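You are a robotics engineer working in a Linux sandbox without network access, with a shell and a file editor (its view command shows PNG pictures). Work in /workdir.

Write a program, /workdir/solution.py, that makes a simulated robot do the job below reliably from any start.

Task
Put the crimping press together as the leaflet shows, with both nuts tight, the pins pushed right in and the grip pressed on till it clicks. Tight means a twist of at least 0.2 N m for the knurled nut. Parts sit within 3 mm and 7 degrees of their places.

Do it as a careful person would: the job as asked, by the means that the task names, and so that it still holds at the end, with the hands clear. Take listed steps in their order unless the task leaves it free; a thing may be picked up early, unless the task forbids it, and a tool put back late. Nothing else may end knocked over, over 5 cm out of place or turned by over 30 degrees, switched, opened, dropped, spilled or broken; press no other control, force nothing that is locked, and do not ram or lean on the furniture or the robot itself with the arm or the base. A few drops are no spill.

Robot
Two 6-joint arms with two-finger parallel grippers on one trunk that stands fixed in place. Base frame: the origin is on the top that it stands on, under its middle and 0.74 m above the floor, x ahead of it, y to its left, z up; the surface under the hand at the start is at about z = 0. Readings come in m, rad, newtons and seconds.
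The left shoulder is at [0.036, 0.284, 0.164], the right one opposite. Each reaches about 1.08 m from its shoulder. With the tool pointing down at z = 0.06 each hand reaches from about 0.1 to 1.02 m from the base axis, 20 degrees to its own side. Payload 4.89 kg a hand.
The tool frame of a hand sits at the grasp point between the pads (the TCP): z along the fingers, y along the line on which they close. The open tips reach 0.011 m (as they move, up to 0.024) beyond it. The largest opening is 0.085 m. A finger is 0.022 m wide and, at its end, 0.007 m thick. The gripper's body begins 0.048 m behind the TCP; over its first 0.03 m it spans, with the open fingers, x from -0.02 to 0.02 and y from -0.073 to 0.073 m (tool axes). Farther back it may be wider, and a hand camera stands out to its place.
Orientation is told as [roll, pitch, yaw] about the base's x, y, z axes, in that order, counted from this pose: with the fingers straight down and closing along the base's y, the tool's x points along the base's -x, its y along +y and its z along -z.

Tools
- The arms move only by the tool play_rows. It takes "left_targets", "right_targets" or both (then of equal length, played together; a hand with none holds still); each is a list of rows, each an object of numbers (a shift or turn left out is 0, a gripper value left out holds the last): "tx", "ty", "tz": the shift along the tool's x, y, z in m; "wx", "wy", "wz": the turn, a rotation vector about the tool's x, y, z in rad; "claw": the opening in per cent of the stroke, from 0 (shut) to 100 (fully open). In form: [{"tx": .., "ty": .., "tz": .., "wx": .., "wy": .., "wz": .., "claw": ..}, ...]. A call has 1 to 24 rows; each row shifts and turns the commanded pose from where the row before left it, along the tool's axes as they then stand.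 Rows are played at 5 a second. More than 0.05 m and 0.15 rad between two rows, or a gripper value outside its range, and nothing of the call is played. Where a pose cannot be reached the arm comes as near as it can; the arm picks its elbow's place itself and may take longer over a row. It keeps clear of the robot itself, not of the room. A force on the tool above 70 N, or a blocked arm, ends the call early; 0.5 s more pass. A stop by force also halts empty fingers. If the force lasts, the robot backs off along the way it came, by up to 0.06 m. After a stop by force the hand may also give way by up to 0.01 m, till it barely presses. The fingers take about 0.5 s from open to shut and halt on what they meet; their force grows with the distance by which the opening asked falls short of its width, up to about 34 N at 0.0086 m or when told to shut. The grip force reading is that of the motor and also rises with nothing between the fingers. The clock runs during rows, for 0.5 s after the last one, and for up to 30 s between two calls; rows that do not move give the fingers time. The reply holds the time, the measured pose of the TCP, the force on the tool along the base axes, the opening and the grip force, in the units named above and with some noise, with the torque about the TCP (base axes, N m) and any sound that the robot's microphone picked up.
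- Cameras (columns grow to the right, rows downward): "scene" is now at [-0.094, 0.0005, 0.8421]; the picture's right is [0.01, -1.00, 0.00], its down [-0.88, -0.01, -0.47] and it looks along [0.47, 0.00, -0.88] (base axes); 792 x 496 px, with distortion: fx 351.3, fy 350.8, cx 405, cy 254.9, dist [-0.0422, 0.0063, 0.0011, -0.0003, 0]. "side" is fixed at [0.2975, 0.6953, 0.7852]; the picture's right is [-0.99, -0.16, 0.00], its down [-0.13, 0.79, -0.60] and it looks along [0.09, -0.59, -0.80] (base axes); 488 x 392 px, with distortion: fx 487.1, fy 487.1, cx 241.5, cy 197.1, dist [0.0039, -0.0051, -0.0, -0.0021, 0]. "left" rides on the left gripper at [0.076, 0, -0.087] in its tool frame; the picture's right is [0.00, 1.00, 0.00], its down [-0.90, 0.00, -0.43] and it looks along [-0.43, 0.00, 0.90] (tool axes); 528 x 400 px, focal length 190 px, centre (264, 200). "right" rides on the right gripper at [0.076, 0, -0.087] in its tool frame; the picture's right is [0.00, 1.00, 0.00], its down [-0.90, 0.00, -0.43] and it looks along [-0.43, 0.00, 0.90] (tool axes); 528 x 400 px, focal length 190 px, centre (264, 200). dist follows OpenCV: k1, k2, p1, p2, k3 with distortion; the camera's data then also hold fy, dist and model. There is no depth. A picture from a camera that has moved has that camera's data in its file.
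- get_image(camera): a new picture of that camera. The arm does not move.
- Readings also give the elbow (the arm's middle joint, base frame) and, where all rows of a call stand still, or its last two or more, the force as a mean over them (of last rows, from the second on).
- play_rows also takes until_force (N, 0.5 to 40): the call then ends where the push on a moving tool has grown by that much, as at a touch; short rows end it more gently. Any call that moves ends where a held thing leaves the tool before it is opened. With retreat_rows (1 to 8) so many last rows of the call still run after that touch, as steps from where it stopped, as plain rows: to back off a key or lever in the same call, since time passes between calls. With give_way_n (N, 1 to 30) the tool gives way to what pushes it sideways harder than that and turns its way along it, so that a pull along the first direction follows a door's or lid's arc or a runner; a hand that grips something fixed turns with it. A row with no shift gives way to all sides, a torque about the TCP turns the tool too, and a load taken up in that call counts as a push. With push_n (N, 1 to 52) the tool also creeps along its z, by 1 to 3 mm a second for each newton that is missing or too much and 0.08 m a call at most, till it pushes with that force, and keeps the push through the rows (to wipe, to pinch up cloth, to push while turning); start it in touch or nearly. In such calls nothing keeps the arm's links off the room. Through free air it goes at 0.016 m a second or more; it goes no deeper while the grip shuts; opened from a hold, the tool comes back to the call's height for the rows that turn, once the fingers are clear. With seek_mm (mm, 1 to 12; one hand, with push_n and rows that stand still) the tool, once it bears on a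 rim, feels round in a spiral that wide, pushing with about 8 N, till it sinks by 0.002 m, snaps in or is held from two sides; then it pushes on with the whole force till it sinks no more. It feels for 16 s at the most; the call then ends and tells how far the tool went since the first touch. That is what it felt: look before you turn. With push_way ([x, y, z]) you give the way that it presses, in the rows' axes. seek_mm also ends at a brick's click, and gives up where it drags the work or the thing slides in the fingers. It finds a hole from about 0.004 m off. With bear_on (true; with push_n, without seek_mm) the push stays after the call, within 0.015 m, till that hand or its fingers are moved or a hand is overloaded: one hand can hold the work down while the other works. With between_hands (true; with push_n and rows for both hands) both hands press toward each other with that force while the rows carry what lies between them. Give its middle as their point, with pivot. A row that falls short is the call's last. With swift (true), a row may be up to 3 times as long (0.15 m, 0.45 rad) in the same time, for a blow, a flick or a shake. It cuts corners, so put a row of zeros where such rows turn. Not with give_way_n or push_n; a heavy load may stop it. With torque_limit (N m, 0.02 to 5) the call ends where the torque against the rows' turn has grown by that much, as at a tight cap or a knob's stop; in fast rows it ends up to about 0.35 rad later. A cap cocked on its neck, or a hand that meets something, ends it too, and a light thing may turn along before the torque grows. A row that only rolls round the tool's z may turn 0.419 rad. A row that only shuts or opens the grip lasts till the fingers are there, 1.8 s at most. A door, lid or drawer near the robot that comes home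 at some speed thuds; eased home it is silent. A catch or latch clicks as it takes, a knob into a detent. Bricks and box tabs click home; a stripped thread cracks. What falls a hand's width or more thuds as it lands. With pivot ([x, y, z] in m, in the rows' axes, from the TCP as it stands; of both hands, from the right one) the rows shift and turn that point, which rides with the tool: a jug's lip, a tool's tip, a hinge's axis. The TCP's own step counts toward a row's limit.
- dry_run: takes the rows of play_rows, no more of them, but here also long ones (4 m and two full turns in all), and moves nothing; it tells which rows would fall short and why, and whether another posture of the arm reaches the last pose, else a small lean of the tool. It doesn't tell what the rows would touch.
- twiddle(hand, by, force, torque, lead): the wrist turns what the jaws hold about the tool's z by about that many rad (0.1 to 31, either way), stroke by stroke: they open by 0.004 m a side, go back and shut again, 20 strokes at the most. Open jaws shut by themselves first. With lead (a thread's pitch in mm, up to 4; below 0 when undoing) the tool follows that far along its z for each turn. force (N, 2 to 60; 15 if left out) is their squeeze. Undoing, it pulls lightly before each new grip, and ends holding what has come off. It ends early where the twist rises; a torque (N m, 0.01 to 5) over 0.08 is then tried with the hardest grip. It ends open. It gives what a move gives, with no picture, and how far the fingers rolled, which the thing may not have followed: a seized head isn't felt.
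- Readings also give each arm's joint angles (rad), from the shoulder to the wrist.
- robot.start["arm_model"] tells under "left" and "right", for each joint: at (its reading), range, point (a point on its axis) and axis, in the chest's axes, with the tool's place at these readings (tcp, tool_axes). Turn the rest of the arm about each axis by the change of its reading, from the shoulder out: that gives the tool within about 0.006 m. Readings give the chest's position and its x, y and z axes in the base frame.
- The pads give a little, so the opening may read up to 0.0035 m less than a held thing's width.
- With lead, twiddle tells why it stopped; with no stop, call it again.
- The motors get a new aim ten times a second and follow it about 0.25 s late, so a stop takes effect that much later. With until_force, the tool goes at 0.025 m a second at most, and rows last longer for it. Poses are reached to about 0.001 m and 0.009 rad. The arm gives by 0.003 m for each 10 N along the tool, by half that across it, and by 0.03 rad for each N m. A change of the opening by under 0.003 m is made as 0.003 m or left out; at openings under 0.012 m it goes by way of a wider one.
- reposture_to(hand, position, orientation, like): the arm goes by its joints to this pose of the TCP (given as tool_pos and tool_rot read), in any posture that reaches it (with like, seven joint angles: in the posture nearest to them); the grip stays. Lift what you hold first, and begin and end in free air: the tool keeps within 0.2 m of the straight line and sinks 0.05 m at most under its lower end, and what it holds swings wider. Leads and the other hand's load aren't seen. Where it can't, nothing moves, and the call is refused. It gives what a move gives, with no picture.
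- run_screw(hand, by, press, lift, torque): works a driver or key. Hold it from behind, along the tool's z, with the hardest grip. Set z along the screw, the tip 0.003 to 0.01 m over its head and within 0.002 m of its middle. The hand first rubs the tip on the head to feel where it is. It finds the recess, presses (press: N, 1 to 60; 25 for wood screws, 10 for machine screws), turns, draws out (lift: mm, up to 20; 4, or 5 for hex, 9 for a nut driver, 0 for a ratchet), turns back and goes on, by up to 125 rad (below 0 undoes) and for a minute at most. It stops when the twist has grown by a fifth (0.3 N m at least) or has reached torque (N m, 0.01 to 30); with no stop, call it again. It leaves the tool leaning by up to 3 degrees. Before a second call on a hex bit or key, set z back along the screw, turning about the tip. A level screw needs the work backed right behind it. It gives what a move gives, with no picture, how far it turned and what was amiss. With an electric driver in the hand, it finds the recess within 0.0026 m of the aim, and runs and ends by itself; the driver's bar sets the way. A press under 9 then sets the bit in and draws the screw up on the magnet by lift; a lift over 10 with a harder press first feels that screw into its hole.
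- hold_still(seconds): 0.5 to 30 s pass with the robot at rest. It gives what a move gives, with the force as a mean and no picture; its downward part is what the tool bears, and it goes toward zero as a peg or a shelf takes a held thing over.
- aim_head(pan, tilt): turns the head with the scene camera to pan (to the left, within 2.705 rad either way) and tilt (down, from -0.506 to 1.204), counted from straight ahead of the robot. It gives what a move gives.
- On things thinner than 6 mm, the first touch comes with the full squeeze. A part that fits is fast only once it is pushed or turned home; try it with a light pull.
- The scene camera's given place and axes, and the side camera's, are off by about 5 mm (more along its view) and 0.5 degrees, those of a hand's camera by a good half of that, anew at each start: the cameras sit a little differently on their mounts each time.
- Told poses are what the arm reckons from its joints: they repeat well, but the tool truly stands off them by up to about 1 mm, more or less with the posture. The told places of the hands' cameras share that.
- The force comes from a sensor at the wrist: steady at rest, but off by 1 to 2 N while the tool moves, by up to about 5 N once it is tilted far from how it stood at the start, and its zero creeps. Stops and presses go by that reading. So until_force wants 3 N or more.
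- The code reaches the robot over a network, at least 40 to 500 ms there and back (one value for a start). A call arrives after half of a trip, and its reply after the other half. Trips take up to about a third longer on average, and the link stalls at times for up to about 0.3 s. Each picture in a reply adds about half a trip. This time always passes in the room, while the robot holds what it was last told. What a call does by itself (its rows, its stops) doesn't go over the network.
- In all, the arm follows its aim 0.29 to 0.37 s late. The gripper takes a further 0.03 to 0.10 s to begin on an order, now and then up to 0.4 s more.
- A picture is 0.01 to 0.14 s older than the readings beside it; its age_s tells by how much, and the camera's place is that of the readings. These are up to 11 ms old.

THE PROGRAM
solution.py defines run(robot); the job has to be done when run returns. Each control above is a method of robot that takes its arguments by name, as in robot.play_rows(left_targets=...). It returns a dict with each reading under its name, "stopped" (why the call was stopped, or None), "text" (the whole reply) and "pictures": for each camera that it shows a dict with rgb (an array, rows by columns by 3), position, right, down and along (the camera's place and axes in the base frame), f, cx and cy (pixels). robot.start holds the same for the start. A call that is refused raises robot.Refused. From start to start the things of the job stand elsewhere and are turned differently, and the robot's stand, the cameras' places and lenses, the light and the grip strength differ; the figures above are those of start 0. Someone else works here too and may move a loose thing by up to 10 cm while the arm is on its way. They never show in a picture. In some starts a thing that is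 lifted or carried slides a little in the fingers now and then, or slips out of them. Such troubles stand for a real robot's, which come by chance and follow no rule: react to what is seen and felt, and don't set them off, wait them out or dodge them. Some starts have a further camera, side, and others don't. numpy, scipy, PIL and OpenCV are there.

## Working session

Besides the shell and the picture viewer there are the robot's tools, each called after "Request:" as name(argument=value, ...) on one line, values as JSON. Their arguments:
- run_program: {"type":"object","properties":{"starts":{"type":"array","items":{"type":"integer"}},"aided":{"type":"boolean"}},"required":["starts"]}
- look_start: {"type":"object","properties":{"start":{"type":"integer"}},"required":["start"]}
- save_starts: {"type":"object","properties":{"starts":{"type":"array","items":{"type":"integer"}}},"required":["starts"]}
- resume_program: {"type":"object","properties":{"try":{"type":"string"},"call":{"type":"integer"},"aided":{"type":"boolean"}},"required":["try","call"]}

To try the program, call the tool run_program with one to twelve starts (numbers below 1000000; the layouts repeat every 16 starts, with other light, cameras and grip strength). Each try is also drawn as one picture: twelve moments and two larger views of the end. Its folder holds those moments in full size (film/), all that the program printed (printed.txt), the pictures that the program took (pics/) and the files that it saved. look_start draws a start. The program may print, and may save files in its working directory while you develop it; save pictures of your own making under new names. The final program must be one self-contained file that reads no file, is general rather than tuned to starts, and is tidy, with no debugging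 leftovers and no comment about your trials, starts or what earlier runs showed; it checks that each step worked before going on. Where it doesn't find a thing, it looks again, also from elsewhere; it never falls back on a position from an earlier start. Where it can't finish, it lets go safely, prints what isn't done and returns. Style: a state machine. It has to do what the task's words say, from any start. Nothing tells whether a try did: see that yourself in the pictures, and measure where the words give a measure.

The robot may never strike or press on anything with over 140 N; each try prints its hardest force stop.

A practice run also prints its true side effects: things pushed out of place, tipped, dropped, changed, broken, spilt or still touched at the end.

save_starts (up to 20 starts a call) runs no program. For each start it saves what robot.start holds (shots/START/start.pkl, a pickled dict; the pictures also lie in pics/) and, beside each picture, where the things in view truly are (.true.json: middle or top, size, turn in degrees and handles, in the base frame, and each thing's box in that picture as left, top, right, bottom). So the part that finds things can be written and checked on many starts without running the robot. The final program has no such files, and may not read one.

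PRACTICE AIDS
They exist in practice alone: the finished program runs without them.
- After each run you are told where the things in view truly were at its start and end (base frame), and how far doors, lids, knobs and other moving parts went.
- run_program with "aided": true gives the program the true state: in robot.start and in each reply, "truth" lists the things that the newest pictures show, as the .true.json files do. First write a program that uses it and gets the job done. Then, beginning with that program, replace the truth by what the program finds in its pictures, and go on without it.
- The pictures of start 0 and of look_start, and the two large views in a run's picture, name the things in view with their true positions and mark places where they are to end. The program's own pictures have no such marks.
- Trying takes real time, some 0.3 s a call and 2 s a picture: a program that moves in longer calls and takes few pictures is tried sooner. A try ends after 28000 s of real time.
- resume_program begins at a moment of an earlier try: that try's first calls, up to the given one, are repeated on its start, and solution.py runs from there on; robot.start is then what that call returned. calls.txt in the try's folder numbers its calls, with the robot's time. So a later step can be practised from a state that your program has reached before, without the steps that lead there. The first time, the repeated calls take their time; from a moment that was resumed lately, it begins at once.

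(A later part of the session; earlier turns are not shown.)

```bash
cd /workdir && cat src/00_head.py src/25_steps.py src/80_job.py
```

```text
"""Assemble the crimping press.  Lengths are in mm, angles in rad, forces in N."""
import contextlib
import enum
import functools
import itertools
import re
from collections import namedtuple

import cv2
import numpy as np
from scipy.optimize import linear_sum_assignment
from scipy.spatial import ConvexHull
from scipy.spatial.distance import cdist
from scipy.spatial.transform import Rotation

X, Y, Z = np.eye(3)
DEG = np.pi / 180


# ---------------------------------------------------------------- poses (4 x 4 matrices)

def unit(v):
    return np.asarray(v, float) / np.linalg.norm(v)


def cross(a, b):
    return a[..., [1, 2, 0]] * b[..., [2, 0, 1]] - a[..., [2, 0, 1]] * b[..., [1, 2, 0]]


def pose(position=(0, 0, 0), axes=None):
    T = np.eye(4)
    T[:3, 3] = position
    if axes is not None:
        T[:3, :3] = axes
    return T


def shift(x=0.0, y=0.0, z=0.0):
    return pose((x, y, z))


def turn(vector):
    return pose(axes=cv2.Rodrigues(np.asarray(vector, float))[0])


def turn_of(T):
    return Rotation.from_matrix(T[:3, :3]).as_rotvec()


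def inverse(T):
    return pose(-T[:3, :3].T @ T[:3, 3], T[:3, :3].T)


def apply(T, points):
    return np.asarray(points, float) @ T[:3, :3].T + T[:3, 3]


def angle(a, b):
    return np.arctan2(np.linalg.norm(cross(a, b)), np.dot(a, b))


def swing(a, b):
    """The least turn that takes direction a to direction b."""
    axis = cross(a, b)
    if np.linalg.norm(axis) < 1e-9:
        axis = cross(a, X if abs(unit(a)[0]) < 0.9 else Y)
    return turn(unit(axis) * angle(a, b))


def turned_in_place(T, rotation):
    return pose(T[:3, 3], rotation[:3, :3] @ T[:3, :3])


def heading(v):
    return np.arctan2(v[1], v[0])


def wrap(a):
    return (a + np.pi) % (2 * np.pi) - np.pi


def distance(A, B):
    return np.linalg.norm(A[:3, 3] - B[:3, 3])


def twist(A, B):
    """The angle between two poses."""
    return np.arccos(np.clip(((A[:3, :3] * B[:3, :3]).sum() - 1) / 2, -1, 1))


def line(A, B, step=46.0):
    """Evenly spaced poses after A, up to B."""
    count = int(max(distance(A, B) / step, twist(A, B) / min(0.14, step / 130))) + 1
    way, spin = B[:3, 3] - A[:3, 3], turn_of(inverse(A) @ B)
    return [pose(way * share) @ A @ turn(spin * share) for share in np.arange(1, count + 1) / count]


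def hanging(yaw=0.0, pitch=0.0, roll=0.0):
    """The tool's orientation, counted from fingers straight down with the camera toward the robot."""
    return turn(yaw * Z) @ turn(pitch * Y) @ turn(roll * X) @ np.diag([-1.0, 1, -1, 1])


class Trouble(Exception):
    """A step did not go as planned."""


class OutOfReach(Trouble):
    """An arm fell short of a pose."""


# ---------------------------------------------------------------- the leaflet

def variants(kind, T, step=15):
    """The poses in which a part looks just as it does in T."""
    spins = np.arange(0, 360, step) if kind.round else [0]
    return np.array([T @ S @ turn(a * DEG * Z) for S in kind.symmetries for a in spins])


class Step:
    """A part's place in the press frame, the way in which it goes there, and over how long a run.

    It meets a rim at the start of the run, and at the further distances `rims` from its place.  It may be
    let go `drop` short of its place, and held with the tool up to `lean` off the vertical.  One with `slack`
    bears that far short of its place, and is screwed or clicked home afterwards.
    """

    def __init__(self, kind, place, run, rims=(), way=-Z, drop=0.0, lean=50 * DEG, push=6.0, slack=0.0):
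        self.kind, self.place, self.run, self.way, self.entries = kind, place, run, way, (run, *rims)
        self.drop, self.lean, self.push, self.slack = drop, lean, push, slack

    def places(self, frame):
        return variants(self.kind, frame @ self.place)


class Rest(Step):
    """Setting a part down on the board, turned any way, in order to take it anew."""

    def __init__(self, kind, spot, down):
        lying = swing(down, -Z) @ pose(-kind.shape.middle)
        super().__init__(kind, spot @ shift(z=-apply(lying, kind.shape.corners)[:, 2].min()) @ lying, 15, lean=60 * DEG)
        self.spot, self.yaws = spot, [0] if kind.round and abs(down[2]) > 0.99 else range(0, 360, 30)

    def places(self, frame):
        return np.vstack([variants(self.kind, frame @ self.spot @ turn(yaw * DEG * Z) @ inverse(self.spot) @ self.place)
                          for yaw in self.yaws])


def on_posts(kind, z, **more):
    return [Step(kind, shift(0, s * POST_Y, z), STUD_TOP - z, [SHOULDER - z], **more) for s in SIDES]


PIVOT_Z = 152.2
LEVER_PLACE = shift(z=PIVOT_Z + 3) @ turn(-LEVER_RISE * X)
LEAFLET = [Step(DIE, shift(z=BASE_TOP), 39, way=X, lean=25 * DEG, push=7),
           Step(DIE_PIN, shift(DIE_PIN_X, 0, 19), 14, push=20),
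           *on_posts(SEAT, 33, drop=62),
           *on_posts(SPRING, 45, drop=45),
           *on_posts(BUSH, 85, drop=10),
           Step(RAM, shift(z=89), STUD_TOP - 89, [SHOULDER - 89, 16], lean=15 * DEG),
           Step(PUNCH, shift(z=64.5), 40, drop=12),
           Step(CAP, shift(z=107.5), 7),
           Step(HEAD, shift(z=SHOULDER), STUD_TOP - SHOULDER, lean=15 * DEG),
           *on_posts(NUT, 139, slack=7.5),
           Step(LEVER, LEVER_PLACE, 24, lean=95 * DEG, push=4),
           Step(PIVOT_PIN, shift(20.6, 0, PIVOT_Z) @ swing(Z, -X), 36, way=X, push=7),
           Step(GRIP, LEVER_PLACE @ shift(y=-92) @ swing(Z, -Y), 23, way=LEVER_PLACE[:3, 1], slack=1.5)]


# ---------------------------------------------------------------- the job, as a state machine

PATIENCE, SURVEYS, TRIES = 14, 4, 3
GLANCES = [(0.0, 1.1), (0.4, 1.0), (-0.4, 1.0), (0.0, 0.8)]


class State(enum.Enum):
    (FIND_BASE, SURVEY, CHOOSE, APPROACH, PICK, ALIGN, INSERT, RELEASE, CHECK, SECURE,
     RECOVER, SLIPPED, BACK_OUT, REPLAN, SEARCH, FINISH, DONE) = range(17)


class Job:
    """Each state is a method that does its part and names the next state."""

    def __init__(self, robot):
        self.rig = Rig(robot)
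        self.world = self.rig.world = World(np.eye(4), [arm.linkage.foot for arm in self.rig.arms])
        self.planner = Planner(self.rig)
        self.watch = Watch(self.rig, self.planner)
        self.todo, self.rounds, self.base_is_known = list(LEAFLET), 0, False
        self.arm = self.rig.arms[0]
        self.thing = self.step = self.grasp = self.delivery = self.fitting = self.spot = None
        self.is_released = self.is_secured = False
        self.setbacks = self.surveys = self.tries = 0

    def run(self, state=State.FIND_BASE):
        while state is not State.DONE and self.setbacks < PATIENCE + 12:
            try:
                state = getattr(self, state.name.lower())()
            except (Trouble, ValueError) as trouble:
                print(f'{state.name}: {trouble}')
                self.setbacks += 1
                state = State.RECOVER
        print('not done: ' + ', '.join(step.kind.name for step in self.todo) if self.todo else 'the press is assembled')

    # ------------------------------------------------------------ finding

    def find_base(self):
        shot = self.rig.robot.start['pictures']['scene']
        if self.setbacks:
            pan, tilt = GLANCES[self.setbacks - 1]
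            self.rig.call('aim_head', pan=pan, tilt=tilt)
            shot = self.rig.call('get_image', camera='scene')['pictures']['scene']
        frame = find_base(shot)
        if frame is None:
            raise Trouble('the base of the press is not in sight')
        self.world.frame = frame
        return State.SURVEY

    def survey(self):
        self.rounds, self.surveys = self.rounds + 1, self.surveys + self.base_is_known
        for arm in self.rig.arms:
            if arm.opening < STROKE - 3:
                arm.park()
                arm.set_opening(STROKE)
        pictures = self.watch.survey(self.rounds - 1)
        if not self.base_is_known:
            frame = calibrate(self.world.frame, pictures)
            if frame is None:
                raise Trouble('the base of the press is not where it seemed to be')
            self.world.frame, self.base_is_known = frame, True
        self.watch.update(pictures)
        note('survey', self.world.frame[:3, 3], 'lacks', [k.name for k in KINDS if self.world.lacks(k)])
        return State.CHOOSE

    def search(self):
        """Look round the spot where a part was last known."""
        self.setbacks += 1
        arm = min(self.rig.arms, key=lambda arm: np.linalg.norm(arm.linkage.foot - self.spot) - 100 * (arm is self.arm))
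        spot = self.spot * (1, 1, 0)
        self.watch.update(self.watch.look_round(arm, spot + (self.world.ground(spot) + 20) * Z, 3, ranges=(220, 280)))
        note('search', self.spot, 'lacks', [k.name for k in KINDS if self.world.lacks(k)])
        return State.CHOOSE

    # ------------------------------------------------------------ one step of the leaflet

    def choose(self):
        if not self.todo or self.setbacks > PATIENCE:
            return State.FINISH
        step, self.is_released, self.is_secured, self.tries = self.todo[0], False, False, 0
        things = sorted(self.world.loose([step.kind]), key=lambda t: distance(t.pose, self.world.frame @ step.place))
        if self.world.lacks(step.kind) and self.surveys < (1 if things else SURVEYS):
            return State.SURVEY
        if not things:
            print(f'the {step.kind.name} is not to be found')
            return State.FINISH
        rests = ((thing, rest) for thing in things for rest in self.planner.rests(thing, step))
        for self.thing, self.step in itertools.chain(((thing, step) for thing in things), rests):
            self.grasp = self.planner.grasp(self.thing, self.step)
            if self.grasp:
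                self.arm, self.delivery = self.grasp.arm, self.grasp.delivery
                self.setbacks += self.step is not step
                return State.APPROACH
        self.rig.lift_bars()
        self.spot = self.thing.centre
        print(f'there is no way to take the {step.kind.name} as it seems to lie')
        self.world.forget(self.thing)
        return State.SEARCH

    def approach(self):
        """Go over the part and see just how it lies; from two sides unless it plainly lies flat."""
        arm, thing = self.arm, self.thing
        hover, pictures = self.grasp.pick @ shift(z=-BACK_OFF), []
        arm.other.park()
        if thing.way_out is not None:
            arm.travel(hover, self.grasp.opening)
            return State.PICK
        if not thing.flat or thing.kind is PIVOT_PIN or self.setbacks:
            pictures += self.watch.look_at(arm, thing.centre, [(hover @ CAMERA)[:3, 3]], skip=[thing], near=hover)
        arm.travel(hover, self.grasp.opening, rest=2)
        pictures.append(self.watch.look(arm))
        guess = self.watch.refit(thing, pictures)
        note('refit', len(pictures), round(guess.evidence), round(guess.share, 2), guess.centre - thing.centre, round(angle(guess.pose[:3, 2], thing.pose[:3, 2]) / DEG, 1), guess.flat)
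        if guess.share < (thing.kind.sure if self.setbacks else thing.kind.plain):
            print(f'the {thing.kind.name} is not where it was')
            self.spot = thing.centre
            if self.setbacks:
                self.world.forget(thing)
            return State.SEARCH
        change = guess.pose @ inverse(thing.pose)
        if thing.kind.round:
            change = pose(guess.centre) @ swing(thing.pose[:3, 2], guess.pose[:3, 2]) @ pose(-thing.centre)
        thing.pose, thing.flat = change @ thing.pose, thing.flat and guess.flat
        grasp = self.grasp._replace(pick=change @ self.grasp.pick)
        if twist(change, np.eye(4)) > 4 * DEG or not self.planner.pick_cost(thing, grasp.hold, grasp.pick):
            grasp = self.planner.grasp(thing, self.step, [arm])
            if not grasp:
                self.setbacks += 1
                return State.CHOOSE
        self.grasp, self.delivery = grasp, grasp.delivery
        if distance(arm.aim, grasp.pick @ shift(z=-BACK_OFF)) > 12 or twist(arm.aim, grasp.pick) > 4 * DEG:
            arm.travel(grasp.pick @ shift(z=-BACK_OFF), grasp.opening)
        return State.PICK

    def pick(self):
        arm, thing, hold, pick = self.arm, self.thing, self.grasp.hold, self.grasp.pick
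        arm.move(pick @ shift(z=-BACK_OFF + 14), opening=self.grasp.opening)
        if arm.feel(pick, 4.0, 5.0) > 2:
            raise Trouble(f'the fingers met something over the {thing.kind.name}')
        arm.set_opening(0)
        note('grip', round(arm.opening, 1), hold.width, off(pick, arm.pose), arm.read('wrist_force'), arm.read('grasp_force'))
        if abs(arm.opening - hold.width) > 2.5:
            raise Trouble(f'the fingers missed the {thing.kind.name}')
        seen = inverse(arm.pose) @ pick
        arm.take(thing, shift(seen[0, 3], 0, seen[2, 3]) @ turn(turn_of(seen) * Y) @ inverse(hold.tool))
        self.world.things.remove(thing)
        if arm.feel(pose(35 * Z if thing.way_out is None else thing.way_out) @ arm.aim, 20.0, 5.0) > 5:
            self.world.things.append(arm.let_go())
            raise Trouble(f'the {thing.kind.name} does not come free')
        return State.ALIGN

    def align(self):
        """Carry the part to the start of its way, and measure how it stands to the press."""
        arm, step, frame = self.arm, self.step, self.world.frame
        arm.travel(shift(z=4) @ Fitting(arm, step, frame, self.delivery).start, rest=2)
        if not isinstance(step, Rest):
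            frame, held_at = self.watch.measure_hold(arm, self.tries > 0 or not self.thing.flat)
            has_slid = distance(held_at, arm.held_at) > 2 or twist(held_at, arm.held_at) > 2 * DEG
            arm.held_at = held_at
            if has_slid:
                print(f'the {step.kind.name} has slid in the fingers')
                delivery = self.planner.delivery(arm, step, arm.hold)
                if not delivery:
                    return State.REPLAN
                self.delivery = delivery
        fitting = Fitting(arm, step, frame, self.delivery._replace(place=frame @ inverse(self.world.frame) @ self.delivery.place))
        if twist(arm.aim, fitting.start) > 2 * DEG:
            arm.travel(fitting.start, rest=1)
        else:
            arm.move(fitting.start, rest=1)
        self.fitting, self.spot = fitting, (fitting.goal @ arm.held_at)[:3, 3]
        return State.INSERT

    def insert(self):
        self.rig.heard = ''
        self.fitting.put()
        self.is_secured = not self.step.slack
        self.spot = (self.fitting.goal @ self.arm.held_at)[:3, 3]
        return State.RELEASE

    def release(self):
        """Open the fingers and draw the hand back; the part is taken to be in its place till it is looked at."""
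        arm, thing = self.arm, self.arm.let_go()
        thing.pose, thing.flat, thing.way_out = self.delivery.place, True, None
        self.world.things.append(thing)
        self.fitting, self.is_released = None, not isinstance(self.step, Rest)
        arm.set_opening(arm.held_width + LET_GO)
        arm.move(arm.aim @ shift(z=-45), 12, rest=2)
        return State.CHECK if self.is_released else State.CHOOSE

    def check(self):
        """See whether the part is in its place; from more sides where the first look leaves a doubt."""
        thing, step, arm = self.thing, self.step, self.arm
        pictures = [self.watch.look(arm)]
        allowed = 4.0 + step.slack * (not self.is_secured)
        short, share = self.watch.check(thing, step, pictures)
        if share < thing.kind.sure or short > allowed or self.setbacks and not self.is_secured:
            pictures += self.watch.look_round(arm, thing.centre, 2, skip=[thing])
            short, share = self.watch.check(thing, step, pictures)
        if share < thing.kind.sure * (0.3 if self.is_secured else 1):
            print(f'the {step.kind.name} is not in its place')
            self.world.things.remove(thing)
            self.is_released = False
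            return State.SEARCH
        if short > allowed or not (self.is_secured or step.drop or step.slack):
            print(f'the {step.kind.name} has to be put in anew')
            way = self.world.frame[:3, :3] @ step.way
            thing.pose = pose(-short * way) @ thing.pose
            thing.way_out = (short - step.run - HOVER * (step.kind is not DIE)) * way
            self.setbacks += 1
            return State.CHOOSE
        if step.slack and not self.is_secured:
            return State.SECURE
        print(f'the {step.kind.name} is in')
        thing.fitted = True
        self.rig.lift_bars()
        self.todo.pop(0)
        self.setbacks = self.surveys = 0
        return State.CHOOSE

    def secure(self):
        if self.step.kind is NUT:
            screw_down(self.arm, self.spot)
        else:
            press_on(self.arm, self.spot, self.world.frame[:3, :3] @ self.step.way)
        self.is_secured = True
        self.arm.move(self.arm.aim @ shift(z=-45), 12, rest=2)
        return State.CHECK

    # ------------------------------------------------------------ when something goes wrong

    def recover(self):
        """Sort out what the hand holds after a trouble, and get it clear."""
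        arm = self.arm
        if not self.base_is_known:
            return State.FIND_BASE if self.setbacks <= len(GLANCES) else State.FINISH
        if self.setbacks > PATIENCE + 8:
            return State.FINISH
        if arm.has_slipped:
            return State.SLIPPED
        if arm.held:
            return State.BACK_OUT if self.fitting else State.REPLAN
        if self.grasp and arm.opening < self.grasp.opening:
            arm.set_opening(self.grasp.opening)
        for each in self.rig.arms:
            each.come_clear()
        if self.is_released and not self.thing.fitted:
            return State.CHECK
        if self.grasp is None or self.thing.fitted:
            return State.CHOOSE
        if self.setbacks > 2:
            arm.barred.append(self.grasp.pick)
        self.spot = self.thing.centre
        return State.SEARCH

    def slipped(self):
        """The part has left the fingers, or is barely held.  Over its place it may have fallen into it."""
        arm, place = self.arm, self.delivery.place[:3, 3]
        last = apply(arm.pose @ arm.held_at, arm.held.shape.middle)
        if self.fitting or np.linalg.norm((last - place)[:2]) < 25 and arm.opening < 2.5:
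            self.spot = self.spot if self.fitting else place
            return State.RELEASE
        if arm.opening > 2.5:
            arm.held_width = arm.opening
            return State.REPLAN
        arm.let_go()
        arm.set_opening(self.grasp.opening)
        self.spot = last
        return State.SEARCH

    def back_out(self):
        if not self.fitting.back_out():
            return State.RELEASE
        self.fitting, self.tries = None, self.tries + 1
        return State.ALIGN if self.tries < TRIES else State.REPLAN

    def replan(self):
        """Find another way to bring the held part to its place, else set it down."""
        arm, step = self.arm, self.todo[0]
        self.tries += 1
        arm.barred.append(self.delivery.place @ inverse(arm.held_at))
        self.thing.pose = arm.pose @ arm.held_at
        for step in [step] * (self.tries < TRIES) + self.planner.rests(self.thing, step):
            delivery = self.planner.delivery(arm, step, arm.hold)
            if delivery:
                self.step, self.delivery = step, delivery
                return State.ALIGN
        self.rig.lift_bars()
        raise Trouble(f'there is no place for the {self.thing.kind.name}')

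    def finish(self):
        """Put down what is still held, and take the hands away."""
        for arm in self.rig.arms:
            if arm.held:
                arm.let_go()
                arm.feel(shift(z=-250) @ arm.aim, 4.0, 5.0)
                arm.set_opening(arm.opening + LET_GO)
                arm.move(arm.aim @ shift(z=-45), 12)
        for arm in self.rig.arms if self.base_is_known else ():
            arm.come_clear()
            arm.park()
        return State.DONE


def run(robot):
    Job(robot).run()
```

```bash
cd /workdir && cat src/10_shape.py src/20_kit.py src/30_hand.py src/40_world.py
```

```text
# ---------------------------------------------------------------- shapes

def box(xs, ys, zs):
    return np.array(list(itertools.product(xs, ys, zs)), float)


def lathe(profile, at=np.eye(4), sides=28):
    """Corners of a convex solid of revolution about z, from (radius, z) pairs."""
    a = np.arange(sides) * 2 * np.pi / sides
    return apply(at, [(1.003 * r * np.cos(t), 1.003 * r * np.sin(t), z) for r, z in profile for t in a])


def rod(radius, z0, z1, at=np.eye(4)):
    return lathe([(radius, z0), (radius, z1)], at)


def slab(outline, axis, ends):
    """Corners of a convex outline drawn out along one axis."""
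    return np.array([np.insert(np.array(p, float), axis, e) for p in outline for e in ends])


class Shape:
    """Convex pieces and rims of holes, with sample points on the edges that a camera can see."""

    def __init__(self, pieces, rims=(), spacing=2.0):
        self.pieces = pieces
        self.corners = np.vstack(pieces)
        self.middle = (self.corners.min(0) + self.corners.max(0)) / 2
        self.radius = np.linalg.norm(self.corners - self.middle, axis=1).max()
        self.bounds = np.array([(corners.min(0), corners.max(0)) for corners in pieces])
        self.planes = []
        samples = []
        for corners in pieces:
            hull = ConvexHull(corners)
            self.planes.append(np.unique(hull.equations.round(4), axis=0))
            normals = hull.equations[:, :3]
            for i, j in zip(*np.nonzero(hull.neighbors > np.arange(len(normals))[:, None])):
                n1, n2 = normals[i], normals[hull.neighbors[i, j]]
                if n1 @ n2 > 0.9999:
                    continue
                a, b = corners[np.delete(hull.simplices[i], j)]
                length = np.linalg.norm(b - a)
                count = max(1, round(length / spacing))
                samples += [(*(a + (b - a) * (k + 0.5) / count), *(b - a) / length, *n1, *n2,
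                             n1 @ n2 < 0.95, length / count) for k in range(count)]
        for centre, normal, radius in rims:
            frame = pose(centre) @ swing(Z, normal)
            count = max(16, round(2 * np.pi * radius / spacing))
            for a in np.arange(count) * 2 * np.pi / count:
                out = frame[:3, :2] @ (np.cos(a), np.sin(a))
                samples.append((*(centre + radius * out), *cross(normal, out), *normal, *normal,
                                True, 2 * np.pi * radius / count))
        table = np.array(samples, float)
        self.points, self.tangents, self.n1, self.n2 = (table[:, k:k + 3] for k in (0, 3, 6, 9))
        self.sharp, self.lengths = table[:, 12] > 0, table[:, 13]

    def hides(self, points, eye, grow=-0.3):
        """Which points lie behind the shape as seen from the eye (all in the shape's frame)."""
        hidden = np.zeros(len(points), bool)
        low, high = np.minimum(points.min(0, initial=np.inf), eye), np.maximum(points.max(0, initial=-np.inf), eye)
        for k in np.nonzero(((self.bounds[:, 0] - grow < high) & (self.bounds[:, 1] + grow > low)).all(1))[0]:
            planes = self.planes[k]
            start = planes[:, :3] @ points.T + (planes[:, 3:] - grow)
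            end = planes[:, :3] @ eye + planes[:, 3] - grow
            rise, facing = start / -(abs(end[:, None]) + 1e-9), end > 0
            hidden |= -rise[~facing].min(0, initial=0) < rise[facing].min(0, initial=np.inf)
        return hidden

    def contour(self, eye):
        """Points, tangents and lengths of the visible edges, and which of them are outline."""
        sight = eye - self.points
        sight /= np.linalg.norm(sight, axis=1)[:, None]
        f1, f2 = (sight * self.n1).sum(1), (sight * self.n2).sum(1)
        outline = f1 * f2 < 0
        keep = np.nonzero(outline | self.sharp & (np.minimum(f1, f2) > 0.15))[0]
        keep = keep[~self.hides(self.points[keep], eye)]
        tangents, smooth = self.tangents[keep], ~self.sharp[keep]
        flat = cross(sight[keep], self.n1[keep] + self.n2[keep])
        along = (tangents * flat).sum(1)
        tangents = np.where(smooth[:, None], flat / 2, tangents * np.where(along < 0, -1, 1)[:, None])
        return self.points[keep], tangents, self.lengths[keep] * np.where(smooth, abs(along) / 2, 1), outline[keep]

    def gap(self, T, balls, least):
        """The smaller of least and the distance from the shape in pose T to the nearest ball (a little short near corners)."""
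        points, radii = T[:3, :3].T @ balls.T[:3] - (T[:3, 3] @ T[:3, :3])[:, None], balls.T[3]
        low, high = (points - radii).min(1), (points + radii).max(1)
        for k in np.nonzero(np.maximum(self.bounds[:, 0] - high, low - self.bounds[:, 1]).max(1) < least)[0]:
            (a, b), planes = self.bounds[k, :, :, None], self.planes[k]
            boxed = np.sqrt((np.maximum(np.maximum(a - points, points - b), 0) ** 2).sum(0)) - radii
            near = boxed < max(least, 0.01)
            if near.any():
                faced = (planes[:, :3] @ points[:, near] + planes[:, 3:]).max(0) - radii[near]
                least = min(least, np.where(boxed[near] > 0, np.maximum(faced, boxed[near]), faced).min())
        return least

    def skin(self):
        """The surface, as balls of no size."""
        return np.pad(np.vstack([skin_of(corners, 3.0) for corners in self.pieces]), ((0, 0), (0, 1)))


def placed(T, balls):
    """Balls, rows of x, y, z and radius, taken to a pose."""
    return np.vstack([T[:3, :3] @ balls.T[:3] + T[:3, 3:], balls.T[3]]).T


def skin_of(corners, spacing):
    """Points strewn over the surface of a convex piece, its corners among them."""
    points = [corners]
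    for triangle in corners[ConvexHull(corners).simplices]:
        n = int(np.linalg.norm(triangle - np.roll(triangle, 1, 0), axis=1).max() / spacing) + 1
        points.append(np.array([(i, j, n - i - j) for i in range(n + 1) for j in range(n + 1 - i)]) / n @ triangle)
    points = np.vstack(points)
    return points[np.unique(np.floor(points / spacing), axis=0, return_index=True)[1]]


# ---------------------------------------------------------------- the kit
# Press frame: origin on the table under the middle between the posts, x away from the robot, y to its left.

BOARD_TOP, BASE_TOP, SHOULDER, STUD_TOP = 9.0, 33.0, 125.0, 156.0
POST_Y, DIE_PIN_X = 76.0, -26.0
LEVER_RISE = 20 * DEG
SIDES = (1, -1)


def rail(side, inner, lead_in, zs):
    outline = [(-18, 28), (18, 28), (18, inner), (-15, inner), (-18, inner + lead_in)]
    return slab([(x, side * y) for x, y in outline], 2, zs)


POSTS = Shape([box((18, 25), (-28, 28), (BASE_TOP, 41.6))]
              + [rail(s, 12.6, 2.2, (38.5, 41.6)) for s in SIDES]
              + [rail(s, 18.6, 2.2, (BASE_TOP, 38.5)) for s in SIDES]
              + [rod(7, BASE_TOP, SHOULDER, shift(y=s * POST_Y)) for s in SIDES]
              + [rod(3.9, SHOULDER, STUD_TOP, shift(y=s * POST_Y)) for s in SIDES], spacing=3.0)
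BASE = Shape([box((-58, 42), (-100, 100), (BOARD_TOP, BASE_TOP))] + POSTS.pieces,
             [(np.array([DIE_PIN_X, 0, BASE_TOP]), Z, 4.2)], spacing=3.0)
BOARD = Shape([box((-110, 180), (-380, 380), (0, BOARD_TOP))], spacing=8.0)
HOLDERS = Shape([box((129, 157), (160, 250), (BOARD_TOP, 55)),
                 box((104, 126), (-203, -164), (BOARD_TOP, 26)), box((108, 122), (-168, -164), (26, 33)),
                 slab([(-202, BOARD_TOP), (-222, BOARD_TOP), (-222, 36), (-202, 29)], 0, (108, 122)),
                 box((20, 24), (-184, -166), (BOARD_TOP, 23)), box((48, 52), (-184, -166), (BOARD_TOP, 23))])
ROOM = Shape([slab([(202, 0), (352, 266), (362, 266), (410, 0)], 1, (-212, 212)),
              box((405, 500), (-750, 1200), (0, 1500)), box((-700, 500), (-750, -645), (0, 1500))], spacing=100.0)
TABLE = Shape([box((-700, 500), (-750, 1200), (-50, 0))], spacing=100.0)

Site = namedtuple('Site', 'centre closing width depths cost')
Site.__doc__ = 'A place to grip a part; the finger tips reach past its centre by one of the depths.'


class Kind:
    """One sort of part.  Round ones are turned about their z axis, which is up in the leaflet."""

    def __init__(self, name, colour, shape, sites, lies_on, round_=True, flips=(), count=1, homes=()):
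        self.name, self.colour, self.shape, self.sites = name, colour, shape, sites
        self.round, self.count, self.homes = round_, count, homes
        self.symmetries = [np.eye(4)] + [pose(shape.middle) @ turn(np.pi * a) @ pose(-shape.middle) for a in flips]
        self.sure, self.plain = (0.05, 0.15) if colour == 'steel' else (0.12, 0.3)
        self.leeway = 21 if colour == 'steel' else 15 if shape.radius > 26 else 8
        self.downs = [self.resting_side(side) for side in lies_on]
        self.rest = self.downs[0][0]

    def resting_side(self, side):
        """The way down when the part lies on that side, and the turn after which it looks the same again."""
        faces = ConvexHull(self.shape.corners - self.shape.middle).equations
        down = max(faces[faces[:, :3] @ side > 0.9], key=lambda face: face[3])[:3]
        if self.round and abs(down[2]) > 0.99:
            return down, 0
        return down, np.pi if any(S[:3, :3] @ down @ down > 0.9 for S in self.symmetries[1:]) or (
            self.round and len(self.symmetries) > 1) else 2 * np.pi


def band(z, radius, depths, cost=0.0):
    return Site(z * Z, Y, 2 * radius, depths, cost)


def bore(radius, *heights):
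    """Rims of a bore along z; the first height is that of a face that looks up."""
    return [(z * Z, s * Z, radius) for z, s in zip(heights, SIDES)]


def ball(radius, z):
    return lathe([(radius * np.cos(a), z + radius * np.sin(a)) for a in np.linspace(-0.9, np.pi / 2, 10)], sides=24)


def head_shape():
    cheek = [(-21, 14), (21, 14), (21, 32.5), (13, 40), (-13, 40), (-21, 32.5)]
    return Shape([box((-15.4, 15.4), (-92, 92), (0, 14)), box((-7.4, 7.4), (16.5, 21), (14, 32)),
                  slab([(-16.7, 14), (-37, 14), (-37, 39.3), (-16.7, 32)], 0, (-7.4, 7.4))]
                 + [slab(cheek, 0, (s * 7.4, s * 15.4)) for s in SIDES],
                 [(np.array([0, s * POST_Y, z]), n, 4.3) for s in SIDES for z, n in ((14, Z), (0, -Z))]
                 + [(np.array([s * 15.4, 0, 27.2]), s * X, 4.5) for s in SIDES])


DIE = Kind('anvil die', 'dark', Shape([box((-18, 18), (-18, 18), (0, 5)), box((-18, 18), (-12, 12), (5, 22))]),
           [Site(16 * Z, Y, 24, (5.5, 4), 0), Site(12 * Z, X, 36, (6, 3), 2)], [-Z, Z, X, Y], False, [Z])
DIE_PIN = Kind('die pin', 'brass', Shape([rod(4, 0, 14), rod(7, 14, 32)], spacing=1.5), [band(25, 7, (6, 4))],
               [X, Z, -Z], homes=[shift(143, 180, 41)])
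SEAT = Kind('spring seat', 'dark', Shape([rod(12, 0, 12)], bore(7.1, 12, 0), 1.5),
            [band(6, 12, (4.2, 2.5, 7))], [-Z, X], flips=[X], count=2)
SPRING = Kind('return spring', 'red', Shape([rod(10.3, 0.7, 39.3)], bore(7.7, 39.3, 0.7)),
              [band(32, 10.5, (6, 3)), band(8, 10.5, (6, 3), 1), band(20, 10.5, (7,), 1)], [-Z, X], flips=[X], count=2)
BUSH = Kind('guide bush', 'brass', Shape([rod(13, 0, 4), lathe([(9.5, 4), (9.5, 18.5), (8.3, 20)])], bore(7.1, 20, 0), 1.5),
            [band(13, 9.5, (7.2, 4)), band(2, 13, (6, 3), 3)], [-Z, Z, X], count=2)
RAM = Kind('ram plate', 'red',
           Shape([box((-15, 15), (-92, 92), (0, 16))],
                 [(np.array([0, s * POST_Y, z]), n, 9.7 if s else 6.1) for s in (-1, 0, 1) for z, n in ((16, Z), (0, -Z))]),
           [Site(np.array([0, y, 8]), X, 30, (6, 3), abs(y) / 15) for y in (0, 15, -15, 35, -35)]
           + [Site(8 * Z, Z, 16, (6,), 3)], [-Z, X], False, [X, Y, Z])
PUNCH = Kind('crimping punch', 'steel',
             Shape([lathe([(2.3, 0), (5.9, 8), (5.9, 40)]), lathe([(9, 40), (9, 49), (8, 50)])], spacing=1.5),
             [band(45, 9, (4, 6.5)), band(24, 6, (4, 7), 3)], [-Z, Z, X])
CAP = Kind('thrust cap', 'dark', Shape([rod(12.8, 0, 12), rod(6, 12, 31)], [(0 * Z, -Z, 9.3)], 1.5),
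           [band(23, 6, (9, 5)), band(6, 12.8, (4.2, 2.5, 8), 1)], [-Z, Z, X])
HEAD = Kind('press head', 'green', head_shape(),
            [Site(np.array([0, y, 24]), X, 30.8, (14, 8), abs(y) / 8) for y in (0, 8, -8)]
            + [Site(np.array([0, y, 7]), X, 30.8, (5,), 4) for y in (35, -35)]
            + [Site(np.array([0, -8, 26]), Y, 58, (9,), 3), Site(20 * Z, Z, 40, (6,), 4)],
            [-Z, X, -X], False)
NUT = Kind('knurled nut', 'brass', Shape([rod(8, 0, 4), rod(12.8, 4, 15)], bore(4.1, 15, 0), 1.5),
           [band(9, 12.9, (5.5, 3, 8))], [-Z, Z, X], count=2)
LEVER = Kind('cam lever', 'steel',
             Shape([rod(16, -7, 7, swing(Z, X)), rod(4.5, 15, 115, swing(Z, -Y))],
                   [(np.array([s * 7, 1.05, -2.85]), s * X, 4.3) for s in SIDES]),
             [Site(-y * Y, X, 9, (5, 3), abs(y - 52) / 20) for y in (52, 62, 75)]
             + [Site(0 * Z, X, 14, (5,), 4), Site(-40 * Y, Z, 9, (3,), 4)]
             + [Site(-60 * Y, unit(X + s * Z), 9, (3,), 4) for s in SIDES], [X, -X], False,
             homes=[shift(115, -185, 29) @ turn(-LEVER_RISE * X)])
PIVOT_PIN = Kind('pivot pin', 'brass', Shape([lathe([(1.8, 0), (3.3, 1.3), (4, 3.5), (4, 36)]), rod(9, 36, 52)], spacing=1.5),
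                 [band(45, 9, (5, 3, 7))], [X, Z],
                 homes=[shift(56, -175, 25) @ swing(Z, -X), shift(49.7, -175, 35.9) @ turn(-110 * DEG * Y)])
GRIP = Kind('grip', 'dark', Shape([rod(9, 0, 22), ball(13, 31)], [(0 * Z, -Z, 4.7)], 1.5),
            [band(9, 9, (5, 3)), band(31, 13, (6, 9), 1)], [-Z, X])
KINDS = (DIE, DIE_PIN, SEAT, SPRING, BUSH, RAM, PUNCH, CAP, HEAD, NUT, LEVER, PIVOT_PIN, GRIP)
SEARCH_ORDER = ([RAM], [HEAD], [SPRING], [BUSH, NUT, DIE_PIN, PIVOT_PIN], [DIE, SEAT, CAP, GRIP], [LEVER], [PUNCH])


# ---------------------------------------------------------------- the robot's own shape

STROKE = 85.2
CAMERA = shift(76, 0, -87) @ turn(-0.4445 * Y) @ turn(np.pi / 2 * Z)
POLE_BALLS = np.linspace((-15, 0, 0, 45), (-60, 0, 850, 45), 26)
HAND_BALLS = np.array([(79, 0, -97, 22), (55, 0, -110, 12), (-42, 0, -101, 28), (0, 0, -105, 42), (0, 0, -140, 42)], float)
ROUGH_HAND = np.vstack([HAND_BALLS, [(0, y, z, r) for s in SIDES for y, z, r in ((s * 35, -65, 35), (s * 45, -10, 22))]])


def tip_reach(opening):
    """How far the finger tips lie beyond the TCP."""
    return np.sqrt(57.15 ** 2 - (opening / 2 - 6) ** 2) - 32.9


def pad(opening, side):
    tip = tip_reach(opening)
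    return box((-11, 11), side * (opening / 2 + np.array([0.2, 6.8])), (tip - 37.5, tip))


@functools.lru_cache(None)
def hand_pieces(opening):
    y, tip = opening / 2, tip_reach(opening)
    knuckle = (60 + 8 * np.sqrt(opening / STROKE), -63 - 0.3 * opening)
    outlines = [(9.5, [(y + 6, tip - 7), (y + 12, tip - 7), (y + 13.5, tip - 40), (y + 6, tip - 40)]),
                (14, [(y + 2, tip - 38), (y + 13, tip - 38), (y + 29, tip - 45), (y + 22, tip - 53), (y + 2, tip - 48)]),
                (12, [(y + 29, tip - 45), (y + 19, tip - 50), (knuckle[0] - 14, knuckle[1] - 4), knuckle]),
                (19.5, [(y + 2, tip - 46), (y + 13, tip - 50), (20, -82), (7, -80)])]
    pieces = [slab([(-22, -48), (22, -48), (41, -70), (38, -95), (-38, -95), (-41, -70)], 0, (-18, 18))]
    for s in SIDES:
        pieces += [pad(opening, s)] + [slab([(s * a, b) for a, b in outline], 0, (-half, half)) for half, outline in outlines]
    return pieces


@functools.lru_cache(None)
def hand_shape(opening):
    return Shape(hand_pieces(opening), spacing=100.0)


WRIST = Shape([rod(42, -260, -90), box((-68, 100), (-24, 24), (-122, -76))], spacing=100.0)


@functools.lru_cache(None)
def hand_balls(opening):
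    """The hand as rows of x, y, z, radius; the rough parts behind the fingers get some slack."""
    points = np.vstack([skin_of(corners, 4.0 if corners[:, 2].min() > -35 else 7.0) for corners in hand_pieces(opening)])
    return np.vstack([np.c_[points, np.where(points[:, 2] < tip_reach(opening) - 39, 1.5, 0.0)], HAND_BALLS])


def balls_along(capsules, step=35.0):
    ends = np.array([[(*a, r), (*b, r)] for a, b, r in capsules])
    counts = (np.linalg.norm(ends[:, 1] - ends[:, 0], axis=1) / step).astype(int) + 1
    return np.vstack([a + np.outer(np.arange(n + 1) / n, b - a) for (a, b), n in zip(ends, counts)])


def gap_between(a, b):
    return (cdist(a[:, :3], b[:, :3]) - a[:, 3:] - b[:, 3]).min()


class Linkage:
    """Kinematics of one arm, elbow up, from the robot's own description of it."""

    def __init__(self, model, chest):
        points = chest + 1000 * np.array(model['point'])
        self.foot = points[0] * (1, 1, 0)
        self.height = points[1][2]
        self.upper, self.fore, self.wrist, self.flange = 425.0, 392.0, 100.0, 242.0
        self.offset = 134.0 * np.sign(-self.foot[1])
        self.ranges = np.array(model['range'])
        self.spin_sign = -np.sign(np.array(model['tool_axes'])[2] @ model['axis'][-1])

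    def frame(self, pan):
        return np.array([np.cos(pan), np.sin(pan), 0]), np.array([-np.sin(pan), np.cos(pan), 0])

    def solve(self, T, strict=True):
        """Pan, lift, bend and the wrist's nod, cock and spin for a tool pose, or None."""
        centre = T[:3, 3] - self.flange * T[:3, 2] - self.foot
        if np.hypot(*centre[:2]) < abs(self.offset) + 15:
            return None
        pan = heading(centre) - np.arcsin(self.offset / np.hypot(*centre[:2]))
        ahead, across = self.frame(pan)
        cock = np.arcsin(T[:3, 2] @ across)
        if abs(cock) > 1.2:
            return None
        link = unit(cross(T[:3, 2], across))
        first = centre - self.wrist * link
        out, up = first @ ahead, first[2] - self.height
        cosine = (out ** 2 + up ** 2 - self.upper ** 2 - self.fore ** 2) / (2 * self.upper * self.fore)
        bend = np.arccos(np.clip(cosine, -1, 1))
        lift = np.arctan2(out, up) - np.arctan2(self.fore * np.sin(bend), self.upper + self.fore * np.cos(bend))
        nod = np.arctan2(link[2], link @ ahead)
        spin = np.arctan2(-T[:3, 1] @ link, -T[:3, 0] @ link)
        joints = np.array([pan, lift, 0, bend, lift + bend + nod, np.pi / 2, spin])
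        inside = (joints > self.ranges[:, 0] + 0.05) & (joints < self.ranges[:, 1] - 0.05)
        if strict and not (bend > 0.3 and inside[[0, 1, 3, 4, 6]].all()):
            return None
        return np.array([pan, lift, bend, nod, cock, spin])

    def axes(self, pan, nod, cock, spin):
        return (turn(pan * Z) @ turn(-nod * Y) @ turn(cock * X) @ hanging(spin))[:3, :3]

    def links(self, T, posture):
        """Balls that fill the shoulder and upper arm, the forearm, and the wrist."""
        pan, lift, bend, nod = posture[:4]
        ahead, across = self.frame(pan)
        inward = across * np.sign(self.offset)
        shoulder = self.foot + self.height * Z
        elbow = shoulder + self.upper * (np.sin(lift) * ahead + np.cos(lift) * Z)
        first = elbow + self.fore * (np.sin(lift + bend) * ahead + np.cos(lift + bend) * Z)
        centre = T[:3, 3] - self.flange * T[:3, 2]
        link = np.cos(nod) * ahead + np.sin(nod) * Z
        root = [(self.foot + 20 * Z, self.foot + 60 * Z, 68), (self.foot + 60 * Z, shoulder + 20 * Z, 60),
                (shoulder + 38 * inward, shoulder + 158 * inward, 60), (shoulder + 138 * inward, elbow + 138 * inward, 50)]
        fore = [(elbow + 27 * inward, elbow + 147 * inward, 56), (elbow + 7 * inward, first + 7 * inward, 40)]
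        wrist = [(first - 13 * inward, first + 127 * inward, 40), (centre - 120 * link, centre, 40),
                 (centre - 20 * T[:3, 2], centre + 100 * T[:3, 2], 40)]
        return balls_along(root), balls_along(fore), balls_along(wrist)

    def sweep(self, A, B):
        """Tool poses from A to B, swung round the arm's foot, or None if either is out of reach."""
        a, b = self.solve(A, strict=False), self.solve(B)
        if a is None or b is None:
            return None
        ends = [np.r_[heading(T[:3, 3] - self.foot), np.hypot(*(T[:3, 3] - self.foot)[:2]), T[2, 3], q[[0, 3, 4, 5]]]
                for T, q in ((A, a), (B, b))]
        poses = []
        for way, out, z, *wrist in np.linspace(*ends, 41):
            poses.append(pose(self.foot + (out * np.cos(way), out * np.sin(way), z), self.axes(*wrist)))
        need = max(max(distance(p, q) / 46, np.linalg.norm(turn_of(inverse(p) @ q)) / 0.14) for p, q in zip(poses, poses[1:]))
        count = int(40 * need) + 1
        return [pose(self.foot + (out * np.cos(way), out * np.sin(way), z), self.axes(*wrist))
                for way, out, z, *wrist in np.linspace(*ends, count + 1)[1:]]


# ---------------------------------------------------------------- what stands where

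class Thing:
    """One part, with its pose as last seen."""

    def __init__(self, kind, T, flat=True):
        self.kind, self.shape, self.pose, self.flat = kind, kind.shape, T, flat
        self.fitted, self.way_out = False, None

    @property
    def centre(self):
        return apply(self.pose, self.shape.middle)


class World:
    """The press frame, and the parts that are in no hand."""

    def __init__(self, frame, feet):
        self.frame, self.feet = frame, feet
        self.things, self.in_hand, self.refuted = [], [], []

    def lacks(self, kind):
        return kind.count - sum(t.kind is kind for t in self.things + self.in_hand)

    def loose(self, kinds=KINDS):
        return [t for t in self.things if t.kind in kinds and not t.fitted]

    def forget(self, thing):
        """A part is not where it was thought to be."""
        self.things.remove(thing)
        self.refuted.append(thing)

    def least_share(self, kind, T):
        """How well a part has to show in a pose to be believed; better where it has been sought in vain."""
        return kind.plain if any(t.kind is kind and distance(t.pose, T) < 25 for t in self.refuted) else kind.sure

    def bodies(self, skip=()):
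        fixtures = [(shape, self.frame) for shape in (BASE, BOARD, HOLDERS, ROOM, TABLE) if shape not in skip]
        return fixtures + [(t.shape, t.pose) for t in self.things if t not in skip]

    def gap(self, balls, skip=(), least=30.0):
        """How near the balls come to anything, up to least."""
        columns = np.ascontiguousarray(balls.T)
        low, high = (columns[:3] - columns[3]).min(1), (columns[:3] + columns[3]).max(1)
        for shape, T in self.bodies(skip):
            middle = T[:3, :3] @ shape.middle + T[:3, 3]
            if np.maximum(low - middle, middle - high).max() < shape.radius + least:
                least = shape.gap(T, columns.T, least)
        return least

    def ground(self, points):
        """The height of the table, the board or the base under the points."""
        local = apply(inverse(self.frame), points)[..., :2]
        on = [((local > low[:2]) & (local < high[:2])).all(-1) for low, high in (BASE.bounds[0], BOARD.bounds[0])]
        return np.select(on, (BASE_TOP, BOARD_TOP), 0.0)

    def is_open(self, points):
        """Which points lie over the table, and not under the robot or the leaflet."""
        x, y, _ = np.moveaxis(apply(inverse(self.frame), points), -1, 0)
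        beside = np.min([np.linalg.norm((points - foot)[..., :2], axis=-1) for foot in self.feet], 0) > 80
        return beside & (x < 400) & (abs(y) < 640) & ((x < 200) | (abs(y) > 215))

    def board_edge(self, point):
        """The outward direction of the board's nearest edge, and the distance from it."""
        local, (low, high) = apply(inverse(self.frame), point), BOARD.bounds[0]
        beyond = np.r_[(local - high)[:2], (low - local)[:2]]
        return self.frame[:3, :3] @ (X, Y, -X, -Y)[beyond.argmax()], abs(beyond.max())

    def dropped(self, shape, T):
        """The pose let down on to the ground."""
        skin = placed(T, shape.skin)[:, :3]
        return shift(z=(self.ground(skin) - skin[:, 2]).max()) @ T

    def gap_to_rest(self, kind, T):
        """How far a part floats over the fixtures (above 0) or is sunk in them; 0 in its holder."""
        if any(distance(T, self.frame @ home) < 15 for home in kind.homes):
            return 0.0
        return self.gap(placed(T, kind.shape.skin), self.things)
```

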